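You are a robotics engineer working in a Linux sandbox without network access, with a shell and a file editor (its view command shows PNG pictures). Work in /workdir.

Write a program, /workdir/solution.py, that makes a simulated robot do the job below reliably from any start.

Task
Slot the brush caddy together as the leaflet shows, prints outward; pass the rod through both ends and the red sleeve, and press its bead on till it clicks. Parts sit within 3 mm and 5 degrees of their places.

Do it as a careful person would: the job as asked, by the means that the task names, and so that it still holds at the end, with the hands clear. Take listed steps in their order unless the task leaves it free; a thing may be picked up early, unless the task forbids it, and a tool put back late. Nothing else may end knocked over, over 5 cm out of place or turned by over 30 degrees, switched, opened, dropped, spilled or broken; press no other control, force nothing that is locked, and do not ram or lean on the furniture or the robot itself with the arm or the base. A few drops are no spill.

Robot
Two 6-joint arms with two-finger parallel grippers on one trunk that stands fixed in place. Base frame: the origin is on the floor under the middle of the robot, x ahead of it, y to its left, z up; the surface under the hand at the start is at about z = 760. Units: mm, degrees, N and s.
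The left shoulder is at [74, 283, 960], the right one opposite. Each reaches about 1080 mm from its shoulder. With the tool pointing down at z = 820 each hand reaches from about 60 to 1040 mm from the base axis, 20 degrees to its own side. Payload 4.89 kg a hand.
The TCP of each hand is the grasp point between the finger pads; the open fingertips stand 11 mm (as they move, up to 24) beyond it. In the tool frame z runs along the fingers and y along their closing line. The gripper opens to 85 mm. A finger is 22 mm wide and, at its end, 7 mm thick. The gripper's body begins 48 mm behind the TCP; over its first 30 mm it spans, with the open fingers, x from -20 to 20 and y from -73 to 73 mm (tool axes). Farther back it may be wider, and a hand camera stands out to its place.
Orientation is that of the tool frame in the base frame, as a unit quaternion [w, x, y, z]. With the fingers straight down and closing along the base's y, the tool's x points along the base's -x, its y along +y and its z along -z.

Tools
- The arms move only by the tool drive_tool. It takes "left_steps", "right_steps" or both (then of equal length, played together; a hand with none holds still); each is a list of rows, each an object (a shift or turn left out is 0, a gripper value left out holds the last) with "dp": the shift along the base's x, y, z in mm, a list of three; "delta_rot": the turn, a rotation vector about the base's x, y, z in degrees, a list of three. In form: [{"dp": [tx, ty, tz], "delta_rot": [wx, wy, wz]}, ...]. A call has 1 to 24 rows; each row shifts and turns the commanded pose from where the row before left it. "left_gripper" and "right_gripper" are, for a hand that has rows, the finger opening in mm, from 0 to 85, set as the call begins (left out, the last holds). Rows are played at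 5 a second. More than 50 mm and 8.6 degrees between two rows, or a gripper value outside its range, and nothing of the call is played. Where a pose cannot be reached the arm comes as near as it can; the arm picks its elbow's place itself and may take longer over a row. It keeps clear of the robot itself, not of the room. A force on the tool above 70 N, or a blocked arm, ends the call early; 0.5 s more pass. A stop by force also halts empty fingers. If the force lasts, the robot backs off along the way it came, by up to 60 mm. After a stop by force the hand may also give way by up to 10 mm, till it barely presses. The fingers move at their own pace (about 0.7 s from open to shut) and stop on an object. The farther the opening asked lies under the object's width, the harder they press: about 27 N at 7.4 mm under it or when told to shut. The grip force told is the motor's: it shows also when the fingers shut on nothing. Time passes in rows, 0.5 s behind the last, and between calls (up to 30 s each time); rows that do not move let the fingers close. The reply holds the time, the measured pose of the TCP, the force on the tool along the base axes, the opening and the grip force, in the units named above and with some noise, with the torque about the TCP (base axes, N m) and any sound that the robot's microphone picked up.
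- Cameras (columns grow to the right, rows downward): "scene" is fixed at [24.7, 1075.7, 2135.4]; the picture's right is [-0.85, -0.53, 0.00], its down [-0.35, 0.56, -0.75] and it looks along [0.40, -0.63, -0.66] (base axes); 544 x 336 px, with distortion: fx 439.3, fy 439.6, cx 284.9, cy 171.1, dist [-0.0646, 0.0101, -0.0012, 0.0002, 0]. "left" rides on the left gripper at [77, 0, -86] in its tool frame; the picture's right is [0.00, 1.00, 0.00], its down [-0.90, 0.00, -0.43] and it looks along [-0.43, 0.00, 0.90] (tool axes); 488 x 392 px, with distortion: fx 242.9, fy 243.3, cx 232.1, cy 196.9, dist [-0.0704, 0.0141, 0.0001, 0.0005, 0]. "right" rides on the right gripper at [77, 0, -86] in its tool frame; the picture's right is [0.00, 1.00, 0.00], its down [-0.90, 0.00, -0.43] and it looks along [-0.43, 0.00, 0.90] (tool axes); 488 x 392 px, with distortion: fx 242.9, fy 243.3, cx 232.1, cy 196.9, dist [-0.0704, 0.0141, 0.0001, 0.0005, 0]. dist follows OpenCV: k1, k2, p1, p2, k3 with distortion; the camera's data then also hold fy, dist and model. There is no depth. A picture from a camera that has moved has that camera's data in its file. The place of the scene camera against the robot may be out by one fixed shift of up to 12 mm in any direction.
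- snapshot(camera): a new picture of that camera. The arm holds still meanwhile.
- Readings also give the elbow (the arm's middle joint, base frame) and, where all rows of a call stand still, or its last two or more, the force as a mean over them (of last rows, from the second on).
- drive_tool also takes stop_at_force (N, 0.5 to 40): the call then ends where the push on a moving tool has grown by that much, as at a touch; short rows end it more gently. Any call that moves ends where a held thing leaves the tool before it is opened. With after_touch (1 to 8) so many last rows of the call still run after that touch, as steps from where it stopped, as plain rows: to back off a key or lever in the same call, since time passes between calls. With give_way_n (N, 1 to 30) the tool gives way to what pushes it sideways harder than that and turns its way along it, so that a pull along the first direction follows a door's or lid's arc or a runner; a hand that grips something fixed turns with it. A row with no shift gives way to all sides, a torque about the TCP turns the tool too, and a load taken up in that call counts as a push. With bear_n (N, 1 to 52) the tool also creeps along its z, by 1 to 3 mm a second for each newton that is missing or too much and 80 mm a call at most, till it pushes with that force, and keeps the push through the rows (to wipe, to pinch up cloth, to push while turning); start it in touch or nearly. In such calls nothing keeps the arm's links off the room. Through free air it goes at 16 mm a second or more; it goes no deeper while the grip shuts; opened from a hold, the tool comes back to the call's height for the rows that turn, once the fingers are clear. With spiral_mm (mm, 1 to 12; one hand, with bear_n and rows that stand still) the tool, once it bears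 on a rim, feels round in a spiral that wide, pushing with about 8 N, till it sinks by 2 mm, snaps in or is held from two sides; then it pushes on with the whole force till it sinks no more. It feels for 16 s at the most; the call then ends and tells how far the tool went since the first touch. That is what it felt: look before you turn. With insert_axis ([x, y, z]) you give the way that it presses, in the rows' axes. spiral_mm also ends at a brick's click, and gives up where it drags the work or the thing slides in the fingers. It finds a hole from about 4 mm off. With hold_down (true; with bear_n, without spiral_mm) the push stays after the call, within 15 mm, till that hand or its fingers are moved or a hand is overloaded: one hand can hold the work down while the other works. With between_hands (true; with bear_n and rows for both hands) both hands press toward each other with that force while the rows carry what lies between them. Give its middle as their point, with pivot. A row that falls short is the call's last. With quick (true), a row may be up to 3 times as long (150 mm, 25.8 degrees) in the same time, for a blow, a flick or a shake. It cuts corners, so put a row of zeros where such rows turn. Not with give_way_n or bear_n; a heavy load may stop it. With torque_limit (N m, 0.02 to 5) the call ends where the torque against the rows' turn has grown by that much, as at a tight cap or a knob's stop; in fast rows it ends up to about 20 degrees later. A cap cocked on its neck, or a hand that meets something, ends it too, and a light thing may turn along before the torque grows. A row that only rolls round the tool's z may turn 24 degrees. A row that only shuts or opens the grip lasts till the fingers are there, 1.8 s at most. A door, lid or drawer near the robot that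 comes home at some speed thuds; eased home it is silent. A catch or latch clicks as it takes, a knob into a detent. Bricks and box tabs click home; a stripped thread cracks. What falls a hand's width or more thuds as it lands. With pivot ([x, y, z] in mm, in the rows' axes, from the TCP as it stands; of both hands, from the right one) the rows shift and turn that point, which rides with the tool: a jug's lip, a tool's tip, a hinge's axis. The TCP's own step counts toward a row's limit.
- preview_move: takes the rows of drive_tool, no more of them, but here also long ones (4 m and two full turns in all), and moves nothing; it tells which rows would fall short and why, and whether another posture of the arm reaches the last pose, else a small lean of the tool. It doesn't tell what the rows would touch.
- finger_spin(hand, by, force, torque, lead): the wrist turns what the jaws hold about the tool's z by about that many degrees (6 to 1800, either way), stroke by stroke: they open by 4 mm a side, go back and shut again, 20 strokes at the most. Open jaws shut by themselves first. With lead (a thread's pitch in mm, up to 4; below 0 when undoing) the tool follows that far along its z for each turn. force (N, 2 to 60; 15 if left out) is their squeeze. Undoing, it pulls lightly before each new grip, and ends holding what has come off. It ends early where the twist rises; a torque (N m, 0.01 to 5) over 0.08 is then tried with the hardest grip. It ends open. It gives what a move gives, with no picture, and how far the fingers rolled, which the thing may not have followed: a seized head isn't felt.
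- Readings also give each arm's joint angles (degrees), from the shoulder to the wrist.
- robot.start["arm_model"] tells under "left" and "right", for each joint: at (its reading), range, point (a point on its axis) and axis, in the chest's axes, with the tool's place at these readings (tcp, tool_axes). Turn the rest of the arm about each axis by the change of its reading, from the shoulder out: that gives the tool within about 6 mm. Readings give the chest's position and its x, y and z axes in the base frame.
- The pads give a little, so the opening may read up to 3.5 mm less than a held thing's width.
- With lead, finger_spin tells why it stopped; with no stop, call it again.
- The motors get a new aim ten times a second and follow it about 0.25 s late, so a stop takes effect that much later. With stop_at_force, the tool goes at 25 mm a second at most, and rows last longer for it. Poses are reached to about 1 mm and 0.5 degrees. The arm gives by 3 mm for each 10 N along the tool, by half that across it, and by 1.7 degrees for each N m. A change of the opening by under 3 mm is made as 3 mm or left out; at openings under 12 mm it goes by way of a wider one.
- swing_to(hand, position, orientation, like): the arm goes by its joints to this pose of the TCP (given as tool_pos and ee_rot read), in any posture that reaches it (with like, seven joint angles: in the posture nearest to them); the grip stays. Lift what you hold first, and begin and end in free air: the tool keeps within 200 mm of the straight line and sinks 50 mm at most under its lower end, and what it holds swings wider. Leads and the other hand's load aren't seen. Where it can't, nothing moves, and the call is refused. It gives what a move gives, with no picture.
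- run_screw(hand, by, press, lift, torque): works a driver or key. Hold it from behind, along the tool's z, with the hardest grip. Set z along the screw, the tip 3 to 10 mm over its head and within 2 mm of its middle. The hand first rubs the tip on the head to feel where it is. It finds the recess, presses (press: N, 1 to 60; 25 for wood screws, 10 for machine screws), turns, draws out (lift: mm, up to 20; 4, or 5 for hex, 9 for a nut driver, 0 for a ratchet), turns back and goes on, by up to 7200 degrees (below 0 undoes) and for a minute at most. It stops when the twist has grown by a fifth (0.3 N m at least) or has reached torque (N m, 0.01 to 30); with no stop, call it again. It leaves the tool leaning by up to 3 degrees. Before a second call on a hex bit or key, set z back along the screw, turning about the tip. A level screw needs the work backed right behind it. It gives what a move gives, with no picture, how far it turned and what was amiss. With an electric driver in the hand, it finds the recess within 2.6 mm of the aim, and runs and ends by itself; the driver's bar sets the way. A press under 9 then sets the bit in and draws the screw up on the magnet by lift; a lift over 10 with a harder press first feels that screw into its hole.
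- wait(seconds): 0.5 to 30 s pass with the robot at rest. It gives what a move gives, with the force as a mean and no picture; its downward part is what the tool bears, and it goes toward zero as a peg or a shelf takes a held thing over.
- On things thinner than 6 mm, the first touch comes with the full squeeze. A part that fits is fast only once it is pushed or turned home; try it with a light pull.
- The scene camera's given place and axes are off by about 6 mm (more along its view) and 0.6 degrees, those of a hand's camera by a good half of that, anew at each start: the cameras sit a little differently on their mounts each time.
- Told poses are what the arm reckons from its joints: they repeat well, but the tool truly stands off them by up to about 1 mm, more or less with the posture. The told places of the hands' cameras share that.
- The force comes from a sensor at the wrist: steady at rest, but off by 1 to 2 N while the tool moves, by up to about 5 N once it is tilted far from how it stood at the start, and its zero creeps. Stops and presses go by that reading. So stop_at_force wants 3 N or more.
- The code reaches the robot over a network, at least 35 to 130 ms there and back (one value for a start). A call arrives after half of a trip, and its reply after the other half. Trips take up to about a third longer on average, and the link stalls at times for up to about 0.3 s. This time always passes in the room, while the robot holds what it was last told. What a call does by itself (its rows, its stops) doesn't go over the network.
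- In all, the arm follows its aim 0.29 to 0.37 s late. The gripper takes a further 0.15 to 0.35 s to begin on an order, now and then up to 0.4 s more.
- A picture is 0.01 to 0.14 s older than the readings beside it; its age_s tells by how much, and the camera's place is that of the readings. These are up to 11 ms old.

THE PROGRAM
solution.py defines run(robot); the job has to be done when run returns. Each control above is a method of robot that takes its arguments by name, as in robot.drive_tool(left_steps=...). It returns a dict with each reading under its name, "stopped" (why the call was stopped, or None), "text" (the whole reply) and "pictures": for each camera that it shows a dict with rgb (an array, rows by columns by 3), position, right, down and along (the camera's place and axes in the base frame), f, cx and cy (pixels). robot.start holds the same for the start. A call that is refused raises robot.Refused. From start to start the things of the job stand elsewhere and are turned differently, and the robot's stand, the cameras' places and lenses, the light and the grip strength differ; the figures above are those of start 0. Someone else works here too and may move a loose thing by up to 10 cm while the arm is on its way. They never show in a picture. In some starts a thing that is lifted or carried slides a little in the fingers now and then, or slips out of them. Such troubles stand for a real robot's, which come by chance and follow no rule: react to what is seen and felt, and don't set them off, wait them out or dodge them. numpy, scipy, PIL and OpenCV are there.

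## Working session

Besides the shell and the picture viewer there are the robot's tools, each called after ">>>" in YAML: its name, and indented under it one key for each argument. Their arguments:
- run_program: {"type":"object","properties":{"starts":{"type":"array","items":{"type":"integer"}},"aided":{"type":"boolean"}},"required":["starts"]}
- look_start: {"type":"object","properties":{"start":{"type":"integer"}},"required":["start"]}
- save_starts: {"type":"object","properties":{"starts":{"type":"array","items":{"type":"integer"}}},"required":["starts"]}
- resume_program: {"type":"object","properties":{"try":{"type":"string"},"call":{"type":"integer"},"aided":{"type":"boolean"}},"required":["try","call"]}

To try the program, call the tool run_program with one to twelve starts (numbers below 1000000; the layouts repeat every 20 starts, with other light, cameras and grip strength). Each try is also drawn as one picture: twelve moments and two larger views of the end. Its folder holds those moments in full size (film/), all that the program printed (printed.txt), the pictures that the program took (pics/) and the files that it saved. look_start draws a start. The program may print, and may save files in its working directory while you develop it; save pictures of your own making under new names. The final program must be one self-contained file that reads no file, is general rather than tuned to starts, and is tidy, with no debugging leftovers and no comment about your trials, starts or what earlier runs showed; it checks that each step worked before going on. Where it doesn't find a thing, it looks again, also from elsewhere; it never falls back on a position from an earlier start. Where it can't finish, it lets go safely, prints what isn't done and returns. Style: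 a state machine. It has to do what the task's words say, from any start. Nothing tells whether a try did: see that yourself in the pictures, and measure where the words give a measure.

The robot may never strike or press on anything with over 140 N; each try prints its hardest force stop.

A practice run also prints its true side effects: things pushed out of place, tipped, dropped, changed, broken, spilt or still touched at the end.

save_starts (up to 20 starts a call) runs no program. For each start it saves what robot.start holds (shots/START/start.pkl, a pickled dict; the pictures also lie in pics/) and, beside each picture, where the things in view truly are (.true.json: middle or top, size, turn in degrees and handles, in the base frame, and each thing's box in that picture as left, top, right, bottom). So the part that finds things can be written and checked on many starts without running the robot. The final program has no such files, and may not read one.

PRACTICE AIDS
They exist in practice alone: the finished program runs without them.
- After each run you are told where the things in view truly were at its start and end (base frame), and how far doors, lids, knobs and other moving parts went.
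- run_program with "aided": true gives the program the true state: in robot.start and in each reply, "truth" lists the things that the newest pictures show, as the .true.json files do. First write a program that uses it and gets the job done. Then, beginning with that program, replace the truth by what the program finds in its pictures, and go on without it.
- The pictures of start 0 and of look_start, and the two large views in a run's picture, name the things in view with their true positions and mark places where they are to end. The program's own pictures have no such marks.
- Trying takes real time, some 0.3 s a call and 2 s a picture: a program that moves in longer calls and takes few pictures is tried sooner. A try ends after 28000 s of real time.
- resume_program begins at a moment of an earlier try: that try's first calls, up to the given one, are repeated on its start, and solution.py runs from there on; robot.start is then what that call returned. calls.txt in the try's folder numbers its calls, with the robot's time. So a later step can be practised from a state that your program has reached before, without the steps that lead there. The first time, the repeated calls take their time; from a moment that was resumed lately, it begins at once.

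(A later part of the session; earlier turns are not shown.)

```bash
cd /workdir; wc -l src/*.py; cat src/a_geom.py src/b_vision.py
```

```text
  386 src/a_geom.py
  198 src/b_vision.py
  299 src/c_find.py
  159 src/d_hand.py
  181 src/e_bench.py
  500 src/f_job.py
 1723 total
"""Assemble the brush caddy in the leaflet's order.

Units are mm, degrees and N. A pose is a 4 x 4 matrix. The caddy's frame lies in the middle of the floor's top face,
x across the floor (away from the robot), y along it (to the left), z up.
"""
from collections import Counter
from contextlib import contextmanager, suppress
from enum import Enum, auto
from functools import lru_cache, partial
from itertools import chain, combinations, islice, product
from operator import itemgetter

import cv2
import numpy as np
from scipy.ndimage import distance_transform_edt
from scipy.spatial import cKDTree
from scipy.spatial.transform import Rotation

X, Y, Z = np.eye(3)
RNG = np.random.default_rng(0)


# ---------------------------------------------------------------------------------------------------------------------
# Poses

def shift(x=0.0, y=0.0, z=0.0):
    pose = np.eye(4)
    pose[:3, 3] = x, y, z
    return pose


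def turn(x=0.0, y=0.0, z=0.0):
    pose = np.eye(4)
    pose[:3, :3] = Rotation.from_rotvec([x, y, z], degrees=True).as_matrix()
    return pose


def frame(x_axis, y_axis, origin=(0, 0, 0)):
    pose = shift(*origin)
    pose[:3, :3] = np.column_stack([x_axis, y_axis, np.cross(x_axis, y_axis)])
    return pose


def inverse(pose):
    return np.linalg.inv(pose)


def apply(pose, points):
    return np.asarray(points, float) @ pose[:3, :3].T + pose[:3, 3]


def unit(vectors):
    vectors = np.asarray(vectors, float)
    return vectors / np.maximum(np.linalg.norm(vectors, axis=-1, keepdims=True), 1e-9)


def rotation_between(a, b):
    """The rotation vector, about the base's axes, that turns pose a into pose b."""
    return Rotation.from_matrix(b[:3, :3] @ a[:3, :3].T).as_rotvec(degrees=True)


def difference(a, b):
    """How far two poses lie apart, in mm and in degrees."""
    return np.linalg.norm(a[:3, 3] - b[:3, 3]), np.linalg.norm(rotation_between(a, b))


def attitude(yaw=0.0, tilt=0.0):
    """A tool that points down. At yaw 0 its camera is on the robot's side; tilt leans its fingers away from there."""
    return turn(z=yaw) @ turn(y=180 - tilt)


def lean_and_yaw(tool):
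    """A tool's lean from the plumb line, as a rotation vector, and its yaw."""
    up = -tool[:3, 2]
    lean = unit(np.cross(Z, up)) * np.degrees(np.arccos(np.clip(up[2], -1, 1)))
    upright = turn(*-lean) @ tool
    return np.append(lean, np.degrees(np.arctan2(-upright[1, 0], -upright[0, 0])))


def path(start, goal, stride, angle=8.0):
    """Evenly spaced tool poses after start up to goal. The yaw never passes 180, where the wrist's range ends."""
    a, b = (np.append(tool[:3, 3], lean_and_yaw(tool)) for tool in (start, goal))
    count = max(1, int(np.ceil(max(np.linalg.norm((b - a)[:3]) / stride,
                                   (np.linalg.norm((b - a)[3:6]) + abs(b - a)[6]) / angle))))
    return [shift(*c[:3]) @ turn(*c[3:6]) @ attitude(c[6]) for c in np.linspace(a, b, count + 1)[1:]]


class Node:
    """A pose relative to its parent, with a correction that a fit may adjust."""

    def __init__(self, local, parent=None):
        self.local, self.parent, self.correction = np.array(local), parent, np.zeros(6)

    @property
    def pose(self):
        pose = self.relative
        return pose if self.parent is None else self.parent.pose @ pose

    @property
    def relative(self):
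        if not self.correction.any():
            return self.local
        return self.local @ shift(*self.correction[:3]) @ turn(*self.correction[3:])

    def put(self, pose, parent=None):
        self.local = np.array(pose) if parent is None else inverse(parent.pose) @ pose
        self.parent, self.correction = parent, np.zeros(6)

    def commit(self):
        self.local, self.correction = self.relative, np.zeros(6)

    def chain(self):
        """The nodes that this pose hangs on, each with its own pose."""
        return [(self, self.pose)] + (self.parent.chain() if self.parent else [])


# ---------------------------------------------------------------------------------------------------------------------
# Shapes

class Shape:
    """A solid made from flat outlines: the first runs anticlockwise, the others are holes and run clockwise."""

    CELL, BORDER = 0.25, 24.0

    def __init__(self, *outlines):
        self.outlines = [np.array(outline, float) for outline in outlines]
        self.corner = self.outlines[0].min(0) - self.BORDER
        size = np.ceil((self.outlines[0].max(0) + self.BORDER - self.corner) / self.CELL).astype(int)
        solid = np.zeros(size[::-1], np.uint8)
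        cv2.fillPoly(solid, [np.round((o - self.corner) / self.CELL * 16).astype(np.int32) for o in self.outlines],
                     1, shift=4)
        self.field = self.CELL * np.where(solid, 1 - distance_transform_edt(solid), distance_transform_edt(1 - solid))

    def flat_distance(self, a, b):
        column = np.clip(np.rint((a - self.corner[0]) / self.CELL), 0, self.field.shape[1] - 1).astype(int)
        row = np.clip(np.rint((b - self.corner[1]) / self.CELL), 0, self.field.shape[0] - 1).astype(int)
        return self.field[row, column]

    @property
    def middle(self):
        return (self.low + self.high) / 2

    def outline_samples(self, spacing):
        """Points along the outlines, with their directions and outward normals."""
        points, directions = [], []
        for outline in self.outlines:
            for a, b in zip(outline, np.roll(outline, -1, 0)):
                count = max(1, round(np.linalg.norm(b - a) / spacing))
                points.append(a + (b - a) * (np.arange(count)[:, None] + 0.5) / count)
                directions.append(np.tile(unit(b - a), (count, 1)))
        directions = np.vstack(directions)
        return np.vstack(points), directions, directions[:, ::-1] * [1, -1]

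    def outline_corners(self):
        """The outlines' corners, with the outward normals of the sides before and after each."""
        after = [unit(np.roll(o, -1, 0) - o)[:, ::-1] * [1, -1] for o in self.outlines]
        return np.vstack(self.outlines), np.vstack([np.roll(n, 1, 0) for n in after]), np.vstack(after)

    def landmarks(self):
        """Points just inside the outline, on it and just outside it."""
        points, _, normals = self.outline_samples(1.0)
        inner, outer = points - 3 * normals, points + 4 * normals
        keep = (self.flat_distance(*inner.T) < -1) & (self.flat_distance(*outer.T) > 1.5)
        return [self.lift(flat[keep]) for flat in (inner, points, outer)]

    def hides(self, points, eye, margin, skip):
        """Whether the solid, grown by margin, lies between the eye and each point (from skip mm in front of it)."""
        rays = eye - points
        length = np.linalg.norm(rays, axis=1)
        rays = rays / length[:, None]
        rays[np.abs(rays) < 1e-9] = 1e-9
        a, b = (self.low - margin - points) / rays, (self.high + margin - points) / rays
        enter = np.maximum(np.minimum(a, b).max(1), skip)
        leave = np.minimum(np.maximum(a, b).min(1), length)
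        hidden = enter < leave
        if hidden.any():
            count = int(np.clip((leave - enter)[hidden].max() / 3, 5, 40))
            along = enter[hidden, None] + (leave - enter)[hidden, None] * (np.arange(count) + 0.5) / count
            probes = points[hidden, None] + along[..., None] * rays[hidden, None]
            hidden[hidden] = (self.distance(probes) < margin).any(1)
        return hidden


class Slab(Shape):
    """An outline in x and y, drawn out along z to a thickness."""

    def __init__(self, thickness, *outlines):
        super().__init__(*outlines)
        self.half = thickness / 2
        self.low = np.append(self.outlines[0].min(0), -self.half)
        self.high = np.append(self.outlines[0].max(0), self.half)
        self.rim = [np.pad(a, ((0, 0), (0, 1))) for a in self.outline_samples(1.0)]
        corners, before, after = (np.pad(a, ((0, 0), (0, 1))) for a in self.outline_corners())
        sharp = np.cross(before, after)[:, 2] > 0.8
        levels = np.arange(1.5 - self.half, self.half - 1)
        self.ribs = ((corners[sharp, None] + levels[:, None] * Z).reshape(-1, 3),
                     np.repeat(before[sharp], len(levels), 0), np.repeat(after[sharp], len(levels), 0))

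    def distance(self, points):
        flat, deep = self.flat_distance(points[..., 0], points[..., 1]), np.abs(points[..., 2]) - self.half
        return np.where((flat > 0) & (deep > 0), np.hypot(flat, deep), np.maximum(flat, deep))

    def edges(self, eye):
        """Points on the edges that face the eye, with their directions and the way out of the solid."""
        points, directions, normals = self.rim
        side_seen = np.sum((eye - points) * normals, 1) > 0
        found = []
        for face in (1, -1):
            keep = side_seen | (face * eye[2] > self.half)
            found.append((points[keep] + face * self.half * Z, directions[keep], normals[keep] + face * Z))
        points, before, after = self.ribs
        keep = (np.sum((eye - points) * before, 1) > 0) | (np.sum((eye - points) * after, 1) > 0)
        found.append((points[keep], np.tile(Z, (keep.sum(), 1)), (before + after)[keep]))
        return [np.vstack(column) for column in zip(*found)]

    def surface(self, spacing):
        rim = self.outline_samples(spacing)[0]
        grid = np.array(list(product(*(np.arange(a + spacing / 2, b, spacing)
                                       for a, b in zip(self.low[:2], self.high[:2]))))).reshape(-1, 2)
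        inner = grid[self.flat_distance(*grid.T) < 0]
        levels = np.linspace(-self.half, self.half, 1 + max(1, round(2 * self.half / spacing)))
        return np.array([(*p, z) for z in levels for p in rim] + [(*p, z) for z in levels[[0, -1]] for p in inner])

    @staticmethod
    def lift(flat):
        return np.pad(flat, ((0, 0), (0, 1)))


class Turned(Shape):
    """An outline in radius and z, turned about z."""

    def __init__(self, outline):
        outline = np.array(outline, float)
        super().__init__(np.where(outline[:, :1] == 0, outline - [self.BORDER / 4, 0], outline))
        self.outlines = [outline]
        radius = outline[:, 0].max()
        self.low = np.array([-radius, -radius, outline[:, 1].min()])
        self.high = np.array([radius, radius, outline[:, 1].max()])
        self.wall = self.outline_samples(1.0)
        corners, before, after = self.outline_corners()
        rings = []
        for (r, z), a, b in zip(corners, before, after):
            if r > 0 and a[0] * b[1] - a[1] * b[0] > 0:
                out = self.round_about(np.linspace(0, 2 * np.pi, round(2 * np.pi * r), endpoint=False))
                rings.append(np.hstack([r * out + z * Z, np.cross(Z, out), *(n[0] * out + n[1] * Z for n in (a, b))]))
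        self.rings = np.hsplit(np.vstack(rings), 4)

    @staticmethod
    def round_about(angles):
        return np.column_stack([np.cos(angles), np.sin(angles), np.zeros(len(angles))])

    def distance(self, points):
        return self.flat_distance(np.hypot(points[..., 0], points[..., 1]), points[..., 2])

    def edges(self, eye):
        points, directions, before, after = self.rings
        first, second = np.sum((eye - points) * before, 1) > 0, np.sum((eye - points) * after, 1) > 0
        keep = (first != second) | (first & (np.sum(before * after, 1) < 0.3))
        found = [(points[keep], directions[keep], (before + after)[keep])]
        points, directions, normals = self.wall
        cosine = (points[:, 0] + normals[:, 1] * (points[:, 1] - eye[2]) / np.maximum(normals[:, 0], 1e-6))
        cosine /= max(np.hypot(*eye[:2]), 1e-6)
        keep = (normals[:, 0] > 0.1) & (np.abs(cosine) < 1)
        for side in (1, -1):
            out = self.round_about(np.arctan2(eye[1], eye[0]) + side * np.arccos(cosine[keep]))
            found.append([a[keep, :1] * out + a[keep, 1:] * Z for a in (points, directions, normals)])
        return [np.vstack(column) for column in zip(*found)]

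    def surface(self, spacing):
        return np.vstack([r * self.round_about(np.linspace(0, 2 * np.pi, 4 + round(2 * np.pi * r / spacing), False))
                          + z * Z for r, z in self.outline_samples(spacing)[0] if r > 0])

    def lift(self, flat):
        return flat[:, :1] * self.round_about(RNG.uniform(0, 2 * np.pi, len(flat))) + flat[:, 1:] * Z


class Body(Node):
    def __init__(self, shape, local, parent=None):
        super().__init__(local, parent)
        self.shape = shape

    def distance(self, points):
        return self.shape.distance(apply(inverse(self.pose), points))


def mirrored(right_half):
    """A whole outline from its right half, given from the bottom upward."""
    return list(right_half) + [(-a, b) for a, b in right_half[::-1] if a != 0]


def rectangle(half_a, half_b, a=0.0, b=0.0):
    return [(a - half_a, b - half_b), (a + half_a, b - half_b), (a + half_a, b + half_b), (a - half_a, b + half_b)]


def arc(a, b, radius, first, last, count):
    return [(a + radius * np.cos(t), b + radius * np.sin(t)) for t in np.radians(np.linspace(first, last, count))]


def slot(middle, mouth, bottom):
    """A slot with a flared mouth: cut from above it runs right to left, from below left to right."""
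    way = np.sign(mouth - bottom)
    side = [(SLOT + 1.5, mouth), (SLOT, mouth - way * 4), (SLOT, bottom)]
    return [(middle + way * a, b) for a, b in side + [(-a, b) for a, b in side[::-1]]]


def tab(half):
    return [(half - 1, -11), (half, -9), (half, 0)]


def block(length, height):
    return rectangle(length / 2, height / 2, 0, height / 2)


def trestles(length, height):
    return mirrored([(length / 2, 0), (length / 2, height), (length / 2 - 12, height), (length / 2 - 12, 1)])


# ---------------------------------------------------------------------------------------------------------------------
# The kit. A plate's x runs along it, its y upward from the level of the floor's top, and its z out of the print.
# The round parts have z along their bore: from the rod's head to its tip, and out of the bead's hole.

PLY, SLOT, FLOOR_THICKNESS, BOARD_THICKNESS = 6.0, 3.3, 12.0, 40.0
END_Y, SIDE_X, DIVIDER_Y, HANDLE_Z = 85.0, 45.0, 42.0, 128.0
KNOB = [(0, -11), (5, -11), (8, -9.5), (10.2, -6), (11, -2), (11, 6), (10.2, 9.5), (9, 11)]
KNOB_HALF, ROD_SHOULDER, ROD_TIP = 11.0, 188.0, 198.0

SHAPES = {
    "floor": Slab(FLOOR_THICKNESS, rectangle(65, 105), rectangle(SLOT, 30.3)[::-1],
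                  rectangle(20.3, SLOT, 0, END_Y)[::-1], rectangle(20.3, SLOT, 0, -END_Y)[::-1]),
    "end": Slab(PLY, mirrored(tab(20) + [(60, 0), (60, 64)] + slot(SIDE_X, 64, 32) + arc(0, HANDLE_Z, 17, 20, 85, 7)),
                arc(0, HANDLE_Z, 5.5, 345, 0, 24)),
    "long": Slab(PLY, mirrored(tab(30) + [(81, 0), (81, 56)] + slot(DIVIDER_Y, 56, 28) + slot(0, 56, 28)[:3])),
    "side": Slab(PLY, mirrored(slot(END_Y, 0, 32.5) + [(102, 0), (102, 64), (0, 64)])),
    "short": Slab(PLY, mirrored(slot(0, 0, 28.5)[3:] + [(41, 0), (41, 56), (0, 56)])),
    "sleeve": Turned([(5.5, -78), (7.3, -80.5), (11, -80.5), (11, 80.5), (7.3, 80.5), (5.5, 78)]),
    "rod": Turned(KNOB + [(5, 11), (5, ROD_SHOULDER - 1.5), (3, ROD_SHOULDER), (3, ROD_TIP - 1.5), (1.8, ROD_TIP),
                          (0, ROD_TIP)]),
    "bead": Turned(KNOB + [(4.3, 11), (3.2, 9.5), (3.2, 0), (0, 0)]),
}
KIT = Counter(end=2, side=2, short=3, sleeve=1, rod=1, bead=1, long=1)
PRINTED = ("end", "side")
RACKS = {"end": Slab(22, block(80, 24)), "long": Slab(22, block(100, 20)), "side": Slab(22, block(120, 16)),
         "short": Slab(22, block(60, 20)), "sleeve": Slab(30, trestles(122, 20)), "rod": Slab(22, trestles(150, 20)),
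         "bead": Slab(30, block(12, 20))}
BOARD = Slab(BOARD_THICKNESS, rectangle(130, 400))


# ---------------------------------------------------------------------------------------------------------------------
# The hand, in its tool frame

PAD_HALF_WIDTH = 11.0
FINGER_PLANE = frame(Y, Z)
CAMERA_PLANE = frame(Z, X)
PALM = Slab(40, mirrored([(38, -102), (42, -82), (21, -49)]))
WRIST = Turned([(0, -260), (38, -260), (38, -100), (0, -100)])
SOCKET = Slab(32, rectangle(19, 13, -101.5, -43))
CAMERA = Slab(28, [(-83, 84), (-106, 97), (-115, 73), (-126, 36), (-115, 36), (-92, 61)])


def fingertip(gap):
    """How far the fingertips stand beyond the TCP."""
    return np.sqrt(57 ** 2 - (0.93 * max(0.0, gap / 2 - 3)) ** 2) - 33


@lru_cache(maxsize=None)
def finger_shapes(gap):
    face, tip, opened = gap / 2, fingertip(gap), gap / 85
    pad = [(0, 0), (0, -41), (13, -41), (13, -7), (7, -7), (7, 0)]
    lower = np.array([(1, -38), (13, -40), (28 + 3 * opened, -45)]) + (face, tip)
    upper = (np.array([(63, -63), (59, -71), (38, -82), (5, -84)]) * (1 - opened)
             + np.array([(72, -90), (64, -94), (38, -88), (8, -80)]) * opened)
    return Slab(2 * PAD_HALF_WIDTH, np.array(pad) + (face, tip)), Slab(33, np.vstack([lower, upper])[::-1])


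def hand_shapes(gap, with_camera=True):
    """The hand's solids, each with its pose in the tool frame."""
    shapes = [(PALM, FINGER_PLANE), (WRIST, np.eye(4)), (SOCKET, CAMERA_PLANE)]
    shapes += [(shape, turn(z=side) @ FINGER_PLANE) for shape in finger_shapes(round(gap)) for side in (0, 180)]
    return shapes + [(CAMERA, CAMERA_PLANE)] * with_camera


@lru_cache(maxsize=None)
def hand_surface(gap):
    return np.vstack([apply(pose, shape.surface(12.0 if shape is WRIST else 4.0)) for shape, pose in hand_shapes(gap)])


# ---------------------------------------------------------------------------------------------------------------------
# Fitting the shapes' edges to pictures

class Camera(Node):
    """A hand camera's pose on its tool, and the tint in which it renders the caddy's floor."""

    floor_tint = None


class View:
    """A picture, freed of its distortion, with the camera's pose and the hands that may block it."""

    MARGIN = 16

    def __init__(self, picture, tool, camera, blockers):
        self.tool, self.camera, self.blockers = tool, camera, blockers
        height, width = picture["rgb"].shape[:2]
        self.focal = float(picture["f"])
        self.middle = np.array([picture["cx"], picture["cy"]]) + self.MARGIN
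        given = np.array([[self.focal, 0, picture["cx"]], [0, picture.get("fy", self.focal), picture["cy"]], [0, 0, 1]])
        ideal = np.array([[self.focal, 0, self.middle[0]], [0, self.focal, self.middle[1]], [0, 0, 1]])
        columns, rows = cv2.initUndistortRectifyMap(
            given, np.array(picture.get("dist", np.zeros(5)), float), None, ideal,
            (width + 2 * self.MARGIN, height + 2 * self.MARGIN), cv2.CV_32FC1)
        self.rgb = cv2.remap(picture["rgb"].astype(np.float32), columns, rows, cv2.INTER_CUBIC,
                             borderMode=cv2.BORDER_REPLICATE).clip(1, 255)
        self.valid = (columns > 4) & (columns < width - 5) & (rows > 4) & (rows < height - 5)

    @property
    def pose(self):
        return self.tool.pose @ self.camera.pose

    def chain(self):
        return [(self.camera, self.pose)] + self.tool.chain()

    def project(self, points):
        seen = apply(inverse(self.pose), points)
        depth = np.maximum(seen[..., 2], 1.0)
        return self.focal * seen[..., :2] / depth[..., None] + self.middle, depth

    def rays(self, pixels):
        return unit(np.column_stack([(pixels - self.middle) / self.focal, np.ones(len(pixels))])) @ self.pose[:3, :3].T

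    def shows(self, pixels):
        columns = np.clip(np.rint(pixels[..., 0]), 0, self.valid.shape[1] - 1).astype(int)
        rows = np.clip(np.rint(pixels[..., 1]), 0, self.valid.shape[0] - 1).astype(int)
        return self.valid[rows, columns]

    def sample(self, pixels, image=None, interpolation=cv2.INTER_LINEAR):
        return cv2.remap(self.rgb if image is None else image, pixels.astype(np.float32), None, interpolation,
                         borderMode=cv2.BORDER_REPLICATE)

    def colours(self, points, image=None):
        return self.sample(self.project(points)[0][None], image)[0]

    def unblocked(self, points, others=()):
        """Whether each point is in the picture and not behind a hand or one of the other bodies."""
        eye = self.pose[:3, 3]
        pixels, depth = self.project(points)
        clear = self.shows(pixels) & (depth > 30)
        for bodies, margin in ((self.blockers, 2.0), (others, 0.7)):
            for body in bodies:
                back = inverse(body.pose)
                clear[clear] = ~body.shape.hides(apply(back, points[clear]), apply(back, eye), margin, 2.5)
        return clear


class Contour:
    """The edges of one body that a view should show, and the picture's edges found next to them."""

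    STEP = 0.5

    def __init__(self, view, body, others):
        self.view, self.body = view, body
        pose = body.pose
        eye = apply(inverse(pose), view.pose[:3, 3])
        points, directions, outward = body.shape.edges(eye)
        keep = view.unblocked(apply(pose, points), [other for other in others if other is not body])
        keep[keep] = ~body.shape.hides((points + 0.3 * outward)[keep], eye, -0.05, 0.5)
        points, directions = points[keep], directions[keep]
        pixels = view.project(apply(pose, points))[0]
        tangents = view.project(apply(pose, points + directions))[0] - pixels
        length = np.linalg.norm(tangents, axis=1)
        tangents = unit(tangents)
        normals = tangents[:, ::-1] * [1, -1]
        weights = np.minimum(length, 2.0) * np.where(self.crowded(pixels, tangents, normals), 0.12, 1.0)
        self.points, self.tangents, self.normals, self.weights = (a[::2] for a in (points, tangents, normals, weights))
        self.origins = pixels[::2]
        self.offsets = self.strengths = None

    @staticmethod
    def crowded(pixels, tangents, normals):
        """Edges that run so close beside another that the picture blurs them together."""
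        crowded = np.zeros(len(pixels), bool)
        a, b = cKDTree(pixels).query_pairs(3.2, output_type="ndarray").T
        apart = np.abs(np.sum((pixels[b] - pixels[a]) * normals[a], 1))
        beside = (apart > 0.6) & (apart < 2.8) & (np.abs(np.sum(tangents[a] * tangents[b], 1)) > 0.95)
        crowded[a[beside]] = crowded[b[beside]] = True
        return crowded

    def search(self, reach):
        """Find the strongest changes of colour across each edge point, within reach pixels."""
        across = np.arange(-reach - 1.5, reach + 1.6, self.STEP)
        line = self.origins[:, None] + across[:, None] * self.normals[:, None]
        colours = sum(self.view.sample(line + along * self.tangents[:, None], interpolation=cv2.INTER_CUBIC)
                      for along in (-1.2, 0, 1.2)) / 3
        change = np.linalg.norm(colours[:, 3:] + colours[:, 2:-1] - colours[:, 1:-2] - colours[:, :-3], axis=2) / 2
        places = (across[1:-2] + across[2:-1]) / 2
        before, here, after = change[:, :-2], change[:, 1:-1], change[:, 2:]
        peaks = np.where((here >= before) & (here > after), here, 0)
        exact = places[1:-1] + self.STEP * (after - before) / np.maximum(4 * here - 2 * before - 2 * after, 1e-6)
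        best = np.argsort(-peaks, axis=1)[:, :3 + int(reach) // 5]
        self.offsets = np.take_along_axis(exact, best, 1)
        self.strengths = np.clip((np.take_along_axis(peaks, best, 1) - 4) / 12, 0, 1)

    def residuals(self, tolerance):
        """For each point the way to the likeliest found edge, the trust in it, and its rate for a move of the point."""
        world = apply(self.body.pose, self.points)
        pixels, depth = self.view.project(world)
        misses = self.offsets - np.sum((pixels - self.origins) * self.normals, 1)[:, None]
        trust = self.strengths / (1 + (misses / tolerance) ** 2) ** 2
        best = trust.argmax(1)[:, None]
        inward = -np.sum(self.normals * (pixels - self.view.middle), 1)
        rates = np.column_stack([self.view.focal * self.normals, inward]) @ self.view.pose[:3, :3].T / depth[:, None]
        return np.take_along_axis(misses, best, 1)[:, 0], np.take_along_axis(trust, best, 1)[:, 0], rates, world


def contours(views, bodies, others, reach):
    found = [Contour(view, body, list(bodies) + list(others)) for view in views for body in bodies]
    found = [contour for contour in found if len(contour.points) > 2]
    for contour in found:
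        contour.search(reach)
    return found


def leverage(rates, points, pose):
    """The rates for moves of points, turned into rates for the shifts and turns of a pose that carries them."""
    return np.hstack([rates @ pose[:3, :3], np.radians(np.cross(points - pose[:3, 3], rates)) @ pose[:3, :3]])


def random_steps(*count):
    """Random shifts and turns, each of which leaves some of its six ways alone."""
    return RNG.normal(size=(*count, 6)) * (RNG.random((*count, 6)) < 0.6)


def hunt(views, body, deviations, others=()):
    """Bring a body near to where its edges match best, by random trials that reach farther than a fit does."""
    found = contours(views, [body], others, 12)
    if not found:
        return
    pivot = shift(*body.shape.middle)
    levers = np.vstack([leverage(*contour.residuals(1)[2:], body.pose @ pivot) for contour in found])
    offsets = np.vstack([contour.offsets for contour in found])
    worth = np.vstack([contour.strengths * contour.weights[:, None] for contour in found])
    places = np.linspace(-15, 15, 61)
    steps = np.zeros((1, 6))
    for spread in np.geomspace(1, 0.08, 12):
        table = (worth[:, None] * np.exp(-((offsets[:, None] - places[:, None]) / (1 + spread)) ** 2)).max(2)
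        trials = np.vstack([steps, RNG.choice(steps, 500) + spread * random_steps(500)])
        columns = np.clip(np.rint(2 * (trials * deviations) @ levers.T + 30), 0, 60).astype(int)
        scores = table[np.arange(len(table)), columns].sum(1) * (1 - 0.002 * np.sum(trials ** 2, 1))
        steps = trials[np.argsort(-scores)[:25]]
    step = steps[0] * deviations
    body.put(body.pose @ pivot @ shift(*step[:3]) @ turn(*step[3:]) @ inverse(pivot), body.parent)


def fit(views, bodies, freedom, others=(), reaches=(6, 3, 2)):
    """Adjust the nodes in freedom, each within its six deviations, till the bodies' edges match the views."""
    columns = {node: slice(6 * i, 6 * i + 6) for i, node in enumerate(freedom)}
    stiffness = 1 / np.maximum(np.concatenate(list(freedom.values())), 1e-4) ** 2
    found = []
    for reach in reaches:
        found = contours(views, bodies, others, reach)
        for tolerance in np.geomspace(0.7 * reach, max(0.8, 0.25 * reach), 5):
            normal = np.diag(stiffness)
            pull = -stiffness * np.concatenate([node.correction for node in freedom])
            for contour in found:
                misses, trust, rates, world = contour.residuals(tolerance)
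                jacobian = np.zeros((len(misses), len(stiffness)))
                for links, sign in ((contour.body.chain(), 1), (contour.view.chain(), -1)):
                    for node, pose in (link for link in links if link[0] in columns):
                        jacobian[:, columns[node]] += sign * leverage(rates, world, pose)
                weighted = jacobian.T * (trust * contour.weights / tolerance ** 2)
                normal += weighted @ jacobian
                pull += weighted @ misses
            step = np.linalg.solve(normal, pull)
            for node, part in columns.items():
                node.correction = node.correction + step[part]
    return found


def support(found, body, view=None):
    """The share of a body's visible edges that the pictures bear out, and their length in pixels."""
    mine = [c for c in found if c.body is body and view in (None, c.view)]
    length = sum(c.weights.sum() for c in mine)
    return sum(c.residuals(1.5)[1] @ c.weights for c in mine) / max(length, 1e-9), 2 * length
```

```bash
cd /workdir; cat src/c_find.py src/d_hand.py
```

```text
# ---------------------------------------------------------------------------------------------------------------------
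# Finding things

LEVELS = FLOOR_LEVEL, BOARD_LEVEL, TABLE_LEVEL = np.array([0, -FLOOR_THICKNESS, -FLOOR_THICKNESS - BOARD_THICKNESS])
WORKTOP = 760.0

# Samples of each paint from the shade to full light, as tints less the tint of the floor's top
PAINTS = {
    "cream": [(-0.05, 0.12, -1.0), (-0.07, 0.14, -0.5), (-0.11, 0.21, -0.1), (-0.14, 0.28, 0.25)],
    "sky": [(-0.26, 0.38, -1.15), (-0.24, 0.35, -0.8), (-0.31, 0.44, -0.4), (-0.33, 0.45, 0.1)],
    "wood": [(0.17, -0.2, -1.4), (0.13, -0.16, -0.9), (0.03, -0.05, -0.45), (0.05, -0.09, -0.2), (0, 0, 0)],
    "yellow": [(0.08, -0.72, -1.1), (0.08, -0.62, -0.6), (0.02, -0.55, -0.2), (0.0, -0.42, 0.1)],
    "red": [(1.0, 0.29, -2.0), (0.95, 0.29, -1.4), (0.8, 0.29, -0.9)],
    "blue": [(-0.4, 0.82, -2.0), (-0.42, 0.82, -1.3), (-0.38, 0.75, -0.6)],
    "board": [(0.15, -0.05, -1.2), (0.12, -0.06, -0.65), (0.08, 0.02, -0.55), (0.03, 0.11, -0.4)],
    "table": [(-0.24, 0.22, -0.35), (-0.25, 0.23, 0.1)],
    "black": [(-0.3, 0.5, -2.4), (-0.15, 0.19, -2.4), (-0.25, 0.36, -1.8), (-0.15, 0.19, -1.6), (-0.16, 0.22, -1.1)],
}
PAINT_OF = {"floor": "wood", "end": "cream", "side": "sky", "long": "wood", "short": "yellow", "sleeve": "red",
            "rod": "wood", "bead": "blue"}


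class Part(Body):
    """A part of the kit. Its parent is the caddy once it is in there, a tool while it is held, and else nothing."""

    def __init__(self, kind, local, parent=None):
        super().__init__(SHAPES[kind], local, parent)
        self.kind, self.points = kind, surface_of(kind)
        self.is_plate, self.is_lost = isinstance(self.shape, Slab), False

    @property
    def middle(self):
        return apply(self.pose, self.shape.middle)

    def racks(self, board):
        """The rack that would hold this part, if it stands on the board's level as a racked one does."""
        pose, foot = self.pose, apply(self.pose, self.points)[:, 2].min() - board
        if abs(pose[2, 2]) > 0.15 or abs(foot - (0 if self.is_plate else 14)) > 6:
            return []
        along = unit(np.cross(pose[:3, 2], Z) if self.is_plate else pose[:3, 2] * [1, 1, 0])
        return [Body(RACKS[self.kind], frame(along, Z, (*self.middle[:2], board)))]

    def symmetries(self):
        """The turns that leave the part as it is. For round parts the first points their y downward."""
        if self.is_plate:
            return [np.eye(4)] + [turn(y=180)] * (self.kind not in PRINTED)
        level = turn(z=np.degrees(np.arctan2(self.pose[2, 0], -self.pose[2, 1])))
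        return [level @ turn(z=spin) @ flip for spin in range(0, 360, 15)
                for flip in [np.eye(4)] + [turn(y=180)] * (self.kind == "sleeve")]


@lru_cache(maxsize=None)
def surface_of(kind):
    return SHAPES[kind].surface(4.0)


def dark_spots(channel, size):
    """How much darker than its surroundings each pixel is, for spots up to that size."""
    return cv2.morphologyEx(np.log(cv2.GaussianBlur(channel, (0, 0), 0.8)), cv2.MORPH_BLACKHAT, np.ones((size, size)))


def floor_pose(view):
    """The pose of the floor's top face, known by its three dark mortises in a row, or None."""
    spots = view.valid & (dark_spots(view.rgb.mean(2), 13) > 0.45)
    _, _, stats, centres = cv2.connectedComponentsWithStats(spots.astype(np.uint8))
    rays = view.rays(centres[(stats[:, cv2.CC_STAT_AREA] > 20) & (stats[:, cv2.CC_STAT_AREA] < 1200)])
    rays = rays[rays[:, 2] < -0.4]
    rays = rays / -rays[:, 2:]
    candidates = []
    for a, b in combinations(rays, 2):
        drop = 2 * END_Y / np.linalg.norm(a - b)
        if 0 < view.pose[2, 3] - drop - WORKTOP < 150 and np.linalg.norm(rays - (a + b) / 2, axis=1).min() * drop < 5:
            along = unit(a - b) * np.sign((a - b)[1])
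            pose = frame(np.cross(along, Z), along, view.pose[:3, 3] + drop * (a + b) / 2)
            floor = Body(SHAPES["floor"], pose @ shift(z=-FLOOR_THICKNESS / 2))
            bright, dark = (np.log(view.colours(apply(pose, points)).mean(1)) for points in (
                [(x, y, 0) for x in (-50, -30, 30, 50) for y in (-95, -60, 0, 60, 95)],
                [(x, y, 0) for x in (-14, 0, 14) for y in (-END_Y, END_Y)] + [(0, y, 0) for y in (-22, 0, 22)]))
            candidates.append((np.percentile(bright, 20) - np.percentile(dark, 80), floor))
    for _, floor in sorted(candidates, key=itemgetter(0), reverse=True)[:4]:
        share, length = support(fit([view], [floor], {floor: [4, 4, 15, 0.3, 0.3, 3]}), floor)
        if share > 0.5 and length > 250:
            return floor.pose @ shift(z=FLOOR_THICKNESS / 2)
    return None


def tints(rgb):
    """Colours as the logarithms of red against green, of blue against green, and of green."""
    red, green, blue = np.moveaxis(np.log(rgb), -1, 0)
    return np.stack([red - green, blue - green, green], -1)


def floor_tint(views, floor):
    """How the camera of these views renders the floor's top."""
    points = apply(floor.pose, list(product(range(-56, 57, 16), range(-72, 73, 16), [FLOOR_THICKNESS / 2])))
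    return np.median(np.vstack([tints(view.colours(points))[view.unblocked(points)] for view in views]), 0)


def paint_map(view):
    """For each pixel the name of the nearest paint, or none where all are far off."""
    scale = np.array([1, 1, 0.2])
    samples = np.vstack(list(PAINTS.values())) * scale
    names = np.array([name for name, tones in PAINTS.items() for _ in tones])
    seen = tints(cv2.GaussianBlur(view.rgb, (0, 0), 0.8) + 1) - view.camera.floor_tint
    gap, nearest = cKDTree(samples).query(seen * scale)
    return np.where(gap < 0.1 + 0.2 * np.linalg.norm(samples[nearest, :2], axis=-1), names[nearest], "none")


def edge_map(view):
    change = np.linalg.norm(np.gradient(cv2.GaussianBlur(view.rgb, (0, 0), 0.8), axis=(0, 1)), axis=(0, 3))
    return cv2.GaussianBlur(np.clip(change / 14 - 0.4, 0, 1), (0, 0), 1.0)


def random_turns(shape, count, resting):
    """Random orientations: any at all, or those in which the shape would stand or lie on a level top."""
    if not resting:
        return Rotation.from_quat(RNG.normal(size=(count, 4))).as_matrix()
    rests = [turn(x=90), turn(x=90), turn(x=-90), turn()] if isinstance(shape, Slab) else [turn(x=90)]
    spins = Rotation.from_rotvec(np.outer(RNG.uniform(-np.pi, np.pi, count), Z)).as_matrix()
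    return spins @ RNG.choice(rests, count)[:, :3, :3]


def climb(score, turns, places, freedom):
    """Improve many poses at once by ever smaller random steps. Returns them with their scores."""
    for spread in np.geomspace(12, 1, 24):
        steps = spread * np.multiply(freedom, random_steps(len(turns), 12))
        steps[:, 0] = 0
        twists = Rotation.from_rotvec(steps[..., 3:].reshape(-1, 3), degrees=True).as_matrix()
        turns, places = twists.reshape(-1, 12, 3, 3) @ turns[:, None], places[:, None] + steps[..., :3]
        scores = score(turns, places)
        best = np.arange(len(turns)), scores.argmax(1)
        turns, places, scores = turns[best], places[best], scores[best]
    return turns, places, scores


def shows_print(views, plate, others):
    """Whether the plate's print is on its +z face: the face that the views show with more of other colours."""
    grid = plate.points[(plate.points[:, 2] > 0) & (plate.shape.flat_distance(*plate.points[:, :2].T) < -7)]
    verdict = 0.0
    for view in views:
        eye = apply(inverse(plate.pose), view.pose[:3, 3])
        points = apply(plate.pose, grid * [1, 1, np.sign(eye[2])])
        points = points[view.unblocked(points, others)]
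        if abs(unit(eye)[2]) > 0.3 and len(points) > 40:
            hues = tints(view.colours(points))[:, :2]
            mottled = np.mean(np.linalg.norm(hues - np.median(hues, 0), axis=1) > 0.09)
            verdict += len(points) * unit(eye)[2] * np.clip(mottled - 0.1, -0.1, 0.1)
    return verdict > 0


def toward_hole(views, bead, others):
    """The turn that points a bead's z at the dark spot of its hole."""
    ways = unit(RNG.normal(size=(1500, 3)))
    mouths, darkness, weight = apply(bead.pose, 10 * ways), 0, 0.5
    for view in views:
        eye = apply(inverse(bead.pose), view.pose[:3, 3])
        size = 2 * round(6 * view.focal / np.linalg.norm(eye)) + 1
        facing = np.maximum(ways @ unit(eye) - 0.45, 0) * view.unblocked(mouths, others) * (size / 9) ** 2
        darkness = darkness + facing * view.colours(mouths, dark_spots(view.rgb[..., 2], size))
        weight = weight + facing
    way = ways[np.argmax(darkness / weight)]
    across = unit(np.cross(way, ways.mean(0)))
    return frame(across, np.cross(way, across))


class Finder:
    """Finds loose parts in any pose. The views vote for the cells that bear a paint or an edge, a part's shape is
    laid through the cells with most votes, and the likeliest poses are put to the test of its edges."""

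    CELL = 4.0
    LOW, HIGH = np.array([-240, -480, TABLE_LEVEL]), np.array([220, 480, 160])

    def __init__(self, views, caddy, known):
        self.views, self.caddy, self.known = views, caddy, []
        self.size = ((self.HIGH - self.LOW) / self.CELL).astype(int)
        self.cells = self.LOW + self.CELL * np.indices(self.size).reshape(3, -1).T
        self.possible = (np.abs(self.cells[:, 0]) < 160) | (self.cells[:, 2] < 10)
        self.pixels = [self.pixel_numbers(view, apply(caddy, self.cells[self.possible])) for view in views]
        self.paints = [paint_map(view) for view in views]
        self.voters = [view.valid & (paints != "black") for view, paints in zip(views, self.paints)]
        self.edge_votes = (self.tally(edge_map(view) * voters for view, voters in zip(views, self.voters))
                           / (self.tally(self.voters) + 2))
        for part in known:
            self.explain(part)

    @staticmethod
    def pixel_numbers(view, points):
        """The pixel that shows each point; for points out of sight it is one that is never valid."""
        pixels, depth = view.project(points)
        pixels = np.clip(np.rint(pixels), 0, np.array(view.valid.shape[::-1]) - 1).astype(np.int32)
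        return (pixels[:, 1] * view.valid.shape[1] + pixels[:, 0]) * (depth > 60) * (depth < 600)

    def explain(self, part):
        """Take the pixels that show a known part out of the vote."""
        self.known.append(part)
        own = [PAINT_OF[part.kind], "none"] + ["blue"] * (part.kind == "rod")
        for view, paints, voters in zip(self.views, self.paints, self.voters):
            pixels, depth = view.project(apply(part.pose, part.points))
            shown, covered = view.shows(pixels) & (depth > 30), np.zeros(paints.shape, np.uint8)
            for pixel, distance in zip(pixels[shown], depth[shown]):
                cv2.circle(covered, np.rint(pixel).astype(int).tolist(), round(4 * view.focal / distance), 1, -1)
            voters &= ~((covered > 0) & np.isin(paints, own))

    def tally(self, images):
        """For each cell the sum of what the views' images hold where they show it."""
        total = np.zeros(len(self.possible), np.float32)
        total[self.possible] = sum(np.float32(image).ravel()[pixels] for image, pixels in zip(images, self.pixels))
        return total

    def paint_votes(self, paint):
        """For each cell how well the views agree that it bears the paint. Bare ground behind it counts against it."""
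        ground, ayes, noes = ["board", "table"] + ["wood"] * (paint != "wood"), [], []
        for view, paints, voters in zip(self.views, self.paints, self.voters):
            ayes.append((cv2.GaussianBlur(np.float32(paints == paint), (0, 0), 1.0) > 0.45) & voters)
            bare = cv2.erode(np.uint8(np.isin(paints, ground)), np.ones((3, 3))) * view.valid
            noes.append(3 * bare + 0.5 * (voters & ~ayes[-1]))
        ayes, noes = self.tally(ayes), self.tally(noes)
        return (ayes + 0.3) / (ayes + noes + 2.5)

    def evidence(self, kind):
        """What speaks for a part of this kind: weights, each for some votes at some points of the part."""
        inner, rim, outer = SHAPES[kind].landmarks()
        paint = self.paint_votes(PAINT_OF[kind])
        if kind == "rod":
            head, blue = rim[:, 2] < KNOB_HALF, self.paint_votes("blue")
            terms = [(0.5, blue, inner[head]), (0.5, paint, inner[~head]), (-0.4, paint, outer[~head])]
        else:
            terms = [(1, paint, inner), (-0.6, paint, outer)]
        return terms + [(0.5 if PAINT_OF[kind] == "wood" else 0.25, self.edge_votes, rim)]

    def score(self, evidence, turns, places):
        """The weight of the evidence for poses in the caddy's frame."""
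        total = 0
        for weight, votes, points in evidence:
            points = points[::1 + len(points) // 64] @ turns.swapaxes(-1, -2) + places[..., None, :]
            cells = np.moveaxis(np.rint((points - self.LOW) / self.CELL).astype(int), -1, 0)
            total += weight * votes[np.ravel_multi_index(cells, self.size, "clip")].mean(-1)
        return total

    def guesses(self, kind, evidence, resting):
        """Distinct poses for a part of this kind, the likeliest first."""
        shape, rim = SHAPES[kind], evidence[-1][2]
        _, seed_votes, seed_points = evidence[0]
        middle = seed_points.mean(0)
        score = partial(self.score, [(weight, votes, points - middle) for weight, votes, points in evidence])
        odds = np.maximum(seed_votes - 0.5 * seed_votes.max(), 0).astype(float) ** 3
        seeds = self.cells[RNG.choice(len(odds), 20000, p=odds / odds.sum())]
        turns = random_turns(shape, len(seeds), resting)
        places = seeds - np.einsum("nij,nj->ni", turns, RNG.choice(seed_points, len(seeds)) - middle)
        freedom = [1, 1, 1, not resting, not resting, 1]
        if resting and isinstance(shape, Slab):
            foot = np.minimum(turns[:, 2] * (shape.low - middle), turns[:, 2] * (shape.high - middle)).sum(1)
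            places[:, 2], freedom[2] = LEVELS[np.abs(places[:, 2] + foot - LEVELS[:, None]).argmin(0)] - foot, 0
        best = np.argsort(-score(turns, places))[:200]
        turns, places, scores = climb(score, turns[best], places[best], freedom)
        tried = []
        for index in np.argsort(-scores):
            pose = self.caddy @ frame(*turns[index].T[:2], places[index]) @ shift(*-middle)
            if all(np.percentile(earlier.query(apply(pose, rim))[0], 90) > 14 for earlier in tried):
                tried.append(cKDTree(apply(pose, rim)))
                yield pose

    def test(self, kind, pose):
        """The share of its edges that a part has in the views when it is fitted from this pose on, and that part."""
        part = Part(kind, pose)
        near = [view for view in self.views if self.pixel_numbers(view, part.middle[None])[0]]
        board = self.caddy[2, 3] + BOARD_LEVEL
        hunt(near, part, [4, 4, 4, 3, 3, 3], self.known + part.racks(board))
        share, length = support(fit(near, [part], {part: [3] * 6}, self.known + part.racks(board), (3, 2)), part)
        part.commit()
        middle = apply(inverse(self.caddy), part.middle)
        return share * length / (length + 20) * np.all((self.LOW < middle) & (middle < self.HIGH)), part

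    def find(self, kind, least_share):
        """One more part of this kind, or None."""
        evidence, tests = self.evidence(kind), []

        def merit(test):
            pose = inverse(self.caddy) @ test[1].pose
            return test[0] + self.score(evidence, pose[:3, :3], pose[:3, 3])

        for pose in islice(chain(*zip(self.guesses(kind, evidence, True), self.guesses(kind, evidence, False))), 8):
            if kind == "bead":
                pose = pose @ toward_hole(self.views, Part(kind, pose), self.known)
            tests.append(self.test(kind, pose))
            if tests[-1][0] > 0.7:
                break
        if kind in ("side", "short", "long"):
            upended = shift(*SHAPES[kind].middle) @ turn(x=180) @ shift(*-SHAPES[kind].middle)
            tests.append(self.test(kind, max(tests, key=merit)[1].pose @ upended))
        share, part = max(tests, key=merit)
        if share < least_share:
            return None
        if kind in PRINTED and not shows_print(self.views, part, self.known):
            part.put(part.pose @ turn(y=180))
        self.explain(part)
        return part


# ---------------------------------------------------------------------------------------------------------------------
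# The arms

class Setback(Exception):
    """Something has not gone as planned."""


def camera_pose(picture):
    axes = Rotation.from_matrix(np.column_stack([picture[name] for name in ("right", "down", "along")]))
    return shift(*picture["position"]) @ turn(*axes.as_rotvec(degrees=True))


class Hand:
    """One arm with its gripper and camera. tool is where it stands, aim where it was last told to go."""

    ROWS = 24

    def __init__(self, robot, name, side):
        self.robot, self.name, self.side = robot, name, side
        self.partner = self.load = self.taken_at = None
        self.read(robot.start)
        self.aim = self.tool.local.copy()
        self.told_mount = inverse(self.aim) @ camera_pose(robot.start["pictures"][name])
        self.camera = Camera(self.told_mount)

    def read(self, reply):
        w, *xyz = reply[f"{self.name}_ee_rot"]
        pose = shift(*reply[f"{self.name}_tool_pos"])
        pose[:3, :3] = Rotation.from_quat([*xyz, w]).as_matrix()
        self.tool = Node(pose)
        self.gap = reply[f"{self.name}_finger_gap"]
        self.force = np.array(reply[f"{self.name}_wrist_force"])
        if self.load:
            self.load.parent = self.tool

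    @property
    def position(self):
        return self.tool.local[:3, 3]

    def bodies(self, with_camera=True):
        return [Body(shape, pose, self.tool) for shape, pose in hand_shapes(self.gap, with_camera)]

    def surface(self):
        """Points all over the hand and its load, in the tool frame."""
        points = hand_surface(round(self.gap))
        return np.vstack([points, apply(self.load.relative, self.load.points)]) if self.load else points

    def look(self):
        picture = self.robot.snapshot(camera=self.name)["pictures"][self.name]
        self.tool.local[:3, :3] = camera_pose(picture)[:3, :3] @ self.told_mount[:3, :3].T
        return View(picture, self.tool, self.camera, self.bodies(with_camera=False) + self.partner.bodies())

    def eye_pose(self, target, yaw, tilt, distance):
        """The tool pose that puts the target in the middle of the picture. A yaw above 0 looks in from its side."""
        tool = attitude(-self.side * yaw, tilt)
        return shift(*target - apply(tool @ self.camera.pose, distance * Z)) @ tool

    def rows(self, poses):
        """Rows from the aim through the poses, in the tenths that the robot works in, and the pose where they end."""
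        rows, pose = [], self.aim
        for goal in poses:
            step, rotation = np.round(goal[:3, 3] - pose[:3, 3], 1), np.round(rotation_between(pose, goal), 1)
            rows.append({"dp": step.tolist(), "delta_rot": rotation.tolist()})
            pose = shift(*pose[:3, 3] + step) @ turn(*rotation) @ shift(*-pose[:3, 3]) @ pose
        return rows, pose

    def through(self, goals, stride, angle=8.0):
        poses = [self.aim]
        for goal in goals:
            poses += path(poses[-1], goal, stride, angle)
        return poses[1:]

    def reaches(self, *goals):
        rows = self.rows(self.through(goals, 300.0, 45.0))[0]
        return f"{self.name} hand would fall short" not in self.robot.preview_move(**{f"{self.name}_steps": rows})

    def drive(self, *goals, stride=30.0, **options):
        """Move through the goals. Returns why the move was stopped, or None."""
        poses = self.through(goals, stride)
        for first in range(0, len(poses), self.ROWS):
            rows, end = self.rows(poses[first:first + self.ROWS])
            reply = self.robot.drive_tool(**{f"{self.name}_steps": rows}, **options)
            self.take_in(reply, end)
            self.partner.check_load(reply)
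            if reply["stopped"]:
                return reply["stopped"]
        return None

    def drive_with_partner(self, goal, partner_goal):
        """One row for both hands. Returns the reply's text."""
        (rows, end), (partner_rows, partner_end) = self.rows([goal]), self.partner.rows([partner_goal])
        reply = self.robot.drive_tool(**{f"{self.name}_steps": rows, f"{self.partner.name}_steps": partner_rows})
        self.partner.take_in(reply, partner_end)
        self.take_in(reply, end)
        return reply["text"]

    def take_in(self, reply, end):
        """Bring the readings and the aim up to date after rows that were to end at that pose."""
        self.read(reply)
        if reply["stopped"] and "row's line" in reply["stopped"]:
            way = unit(end[:3, 3] - self.aim[:3, 3])
            end = shift(*way * (way @ (self.position - end[:3, 3]))) @ end
        elif reply["stopped"]:
            end = self.tool.local.copy()
        self.aim = end
        self.check_load(reply)

    def check_load(self, reply):
        if self.load and reply[f"{self.name}_finger_gap"] < 2:
            part = self.unload()
            part.is_lost = True
            raise Setback(f"the {part.kind} slipped out of the {self.name} hand")

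    def move(self, *goals, stride=30.0):
        stopped = self.drive(*goals, stride=stride)
        if stopped and "left the tool" in stopped:
            self.drive(self.aim)
        if stopped or difference(self.tool.local, self.aim)[0] > 10:
            raise Setback(f"the {self.name} hand did not get there: {stopped or 'out of reach'}")

    def move_by(self, way, stride=15.0):
        self.move(shift(*way) @ self.aim, stride=stride)

    def feel(self, way, force, stride=2.0):
        """Go straight along the way, but stop at a touch of that force. Returns the distance that is left."""
        goal = shift(*way) @ self.aim
        self.drive(goal, stride=stride, stop_at_force=force)
        return unit(way) @ (goal[:3, 3] - self.position)

    @contextmanager
    def venture(self):
        """For a straight move into a tight place: after a setback the hand backs out the way it came."""
        start = self.aim
        try:
            yield
        except Setback:
            self.drive(start, stride=8.0)
            raise

    def set_gap(self, gap):
        if abs(gap - self.gap) > 2:
            self.drive(self.aim, **{f"{self.name}_gripper": gap})

    def take(self, part):
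        if self.partner.load is part:
            self.partner.unload()
        part.put(part.pose, self.tool)
        self.load, self.taken_at = part, self.aim

    def unload(self, parent=None):
        part, self.load = self.load, None
        part.put(part.pose, parent)
        return part

    def nudge(self, goal):
        """Move so that the load comes from where it was measured to the goal."""
        self.move(goal @ inverse(self.load.pose) @ self.tool.local, stride=10.0)
```

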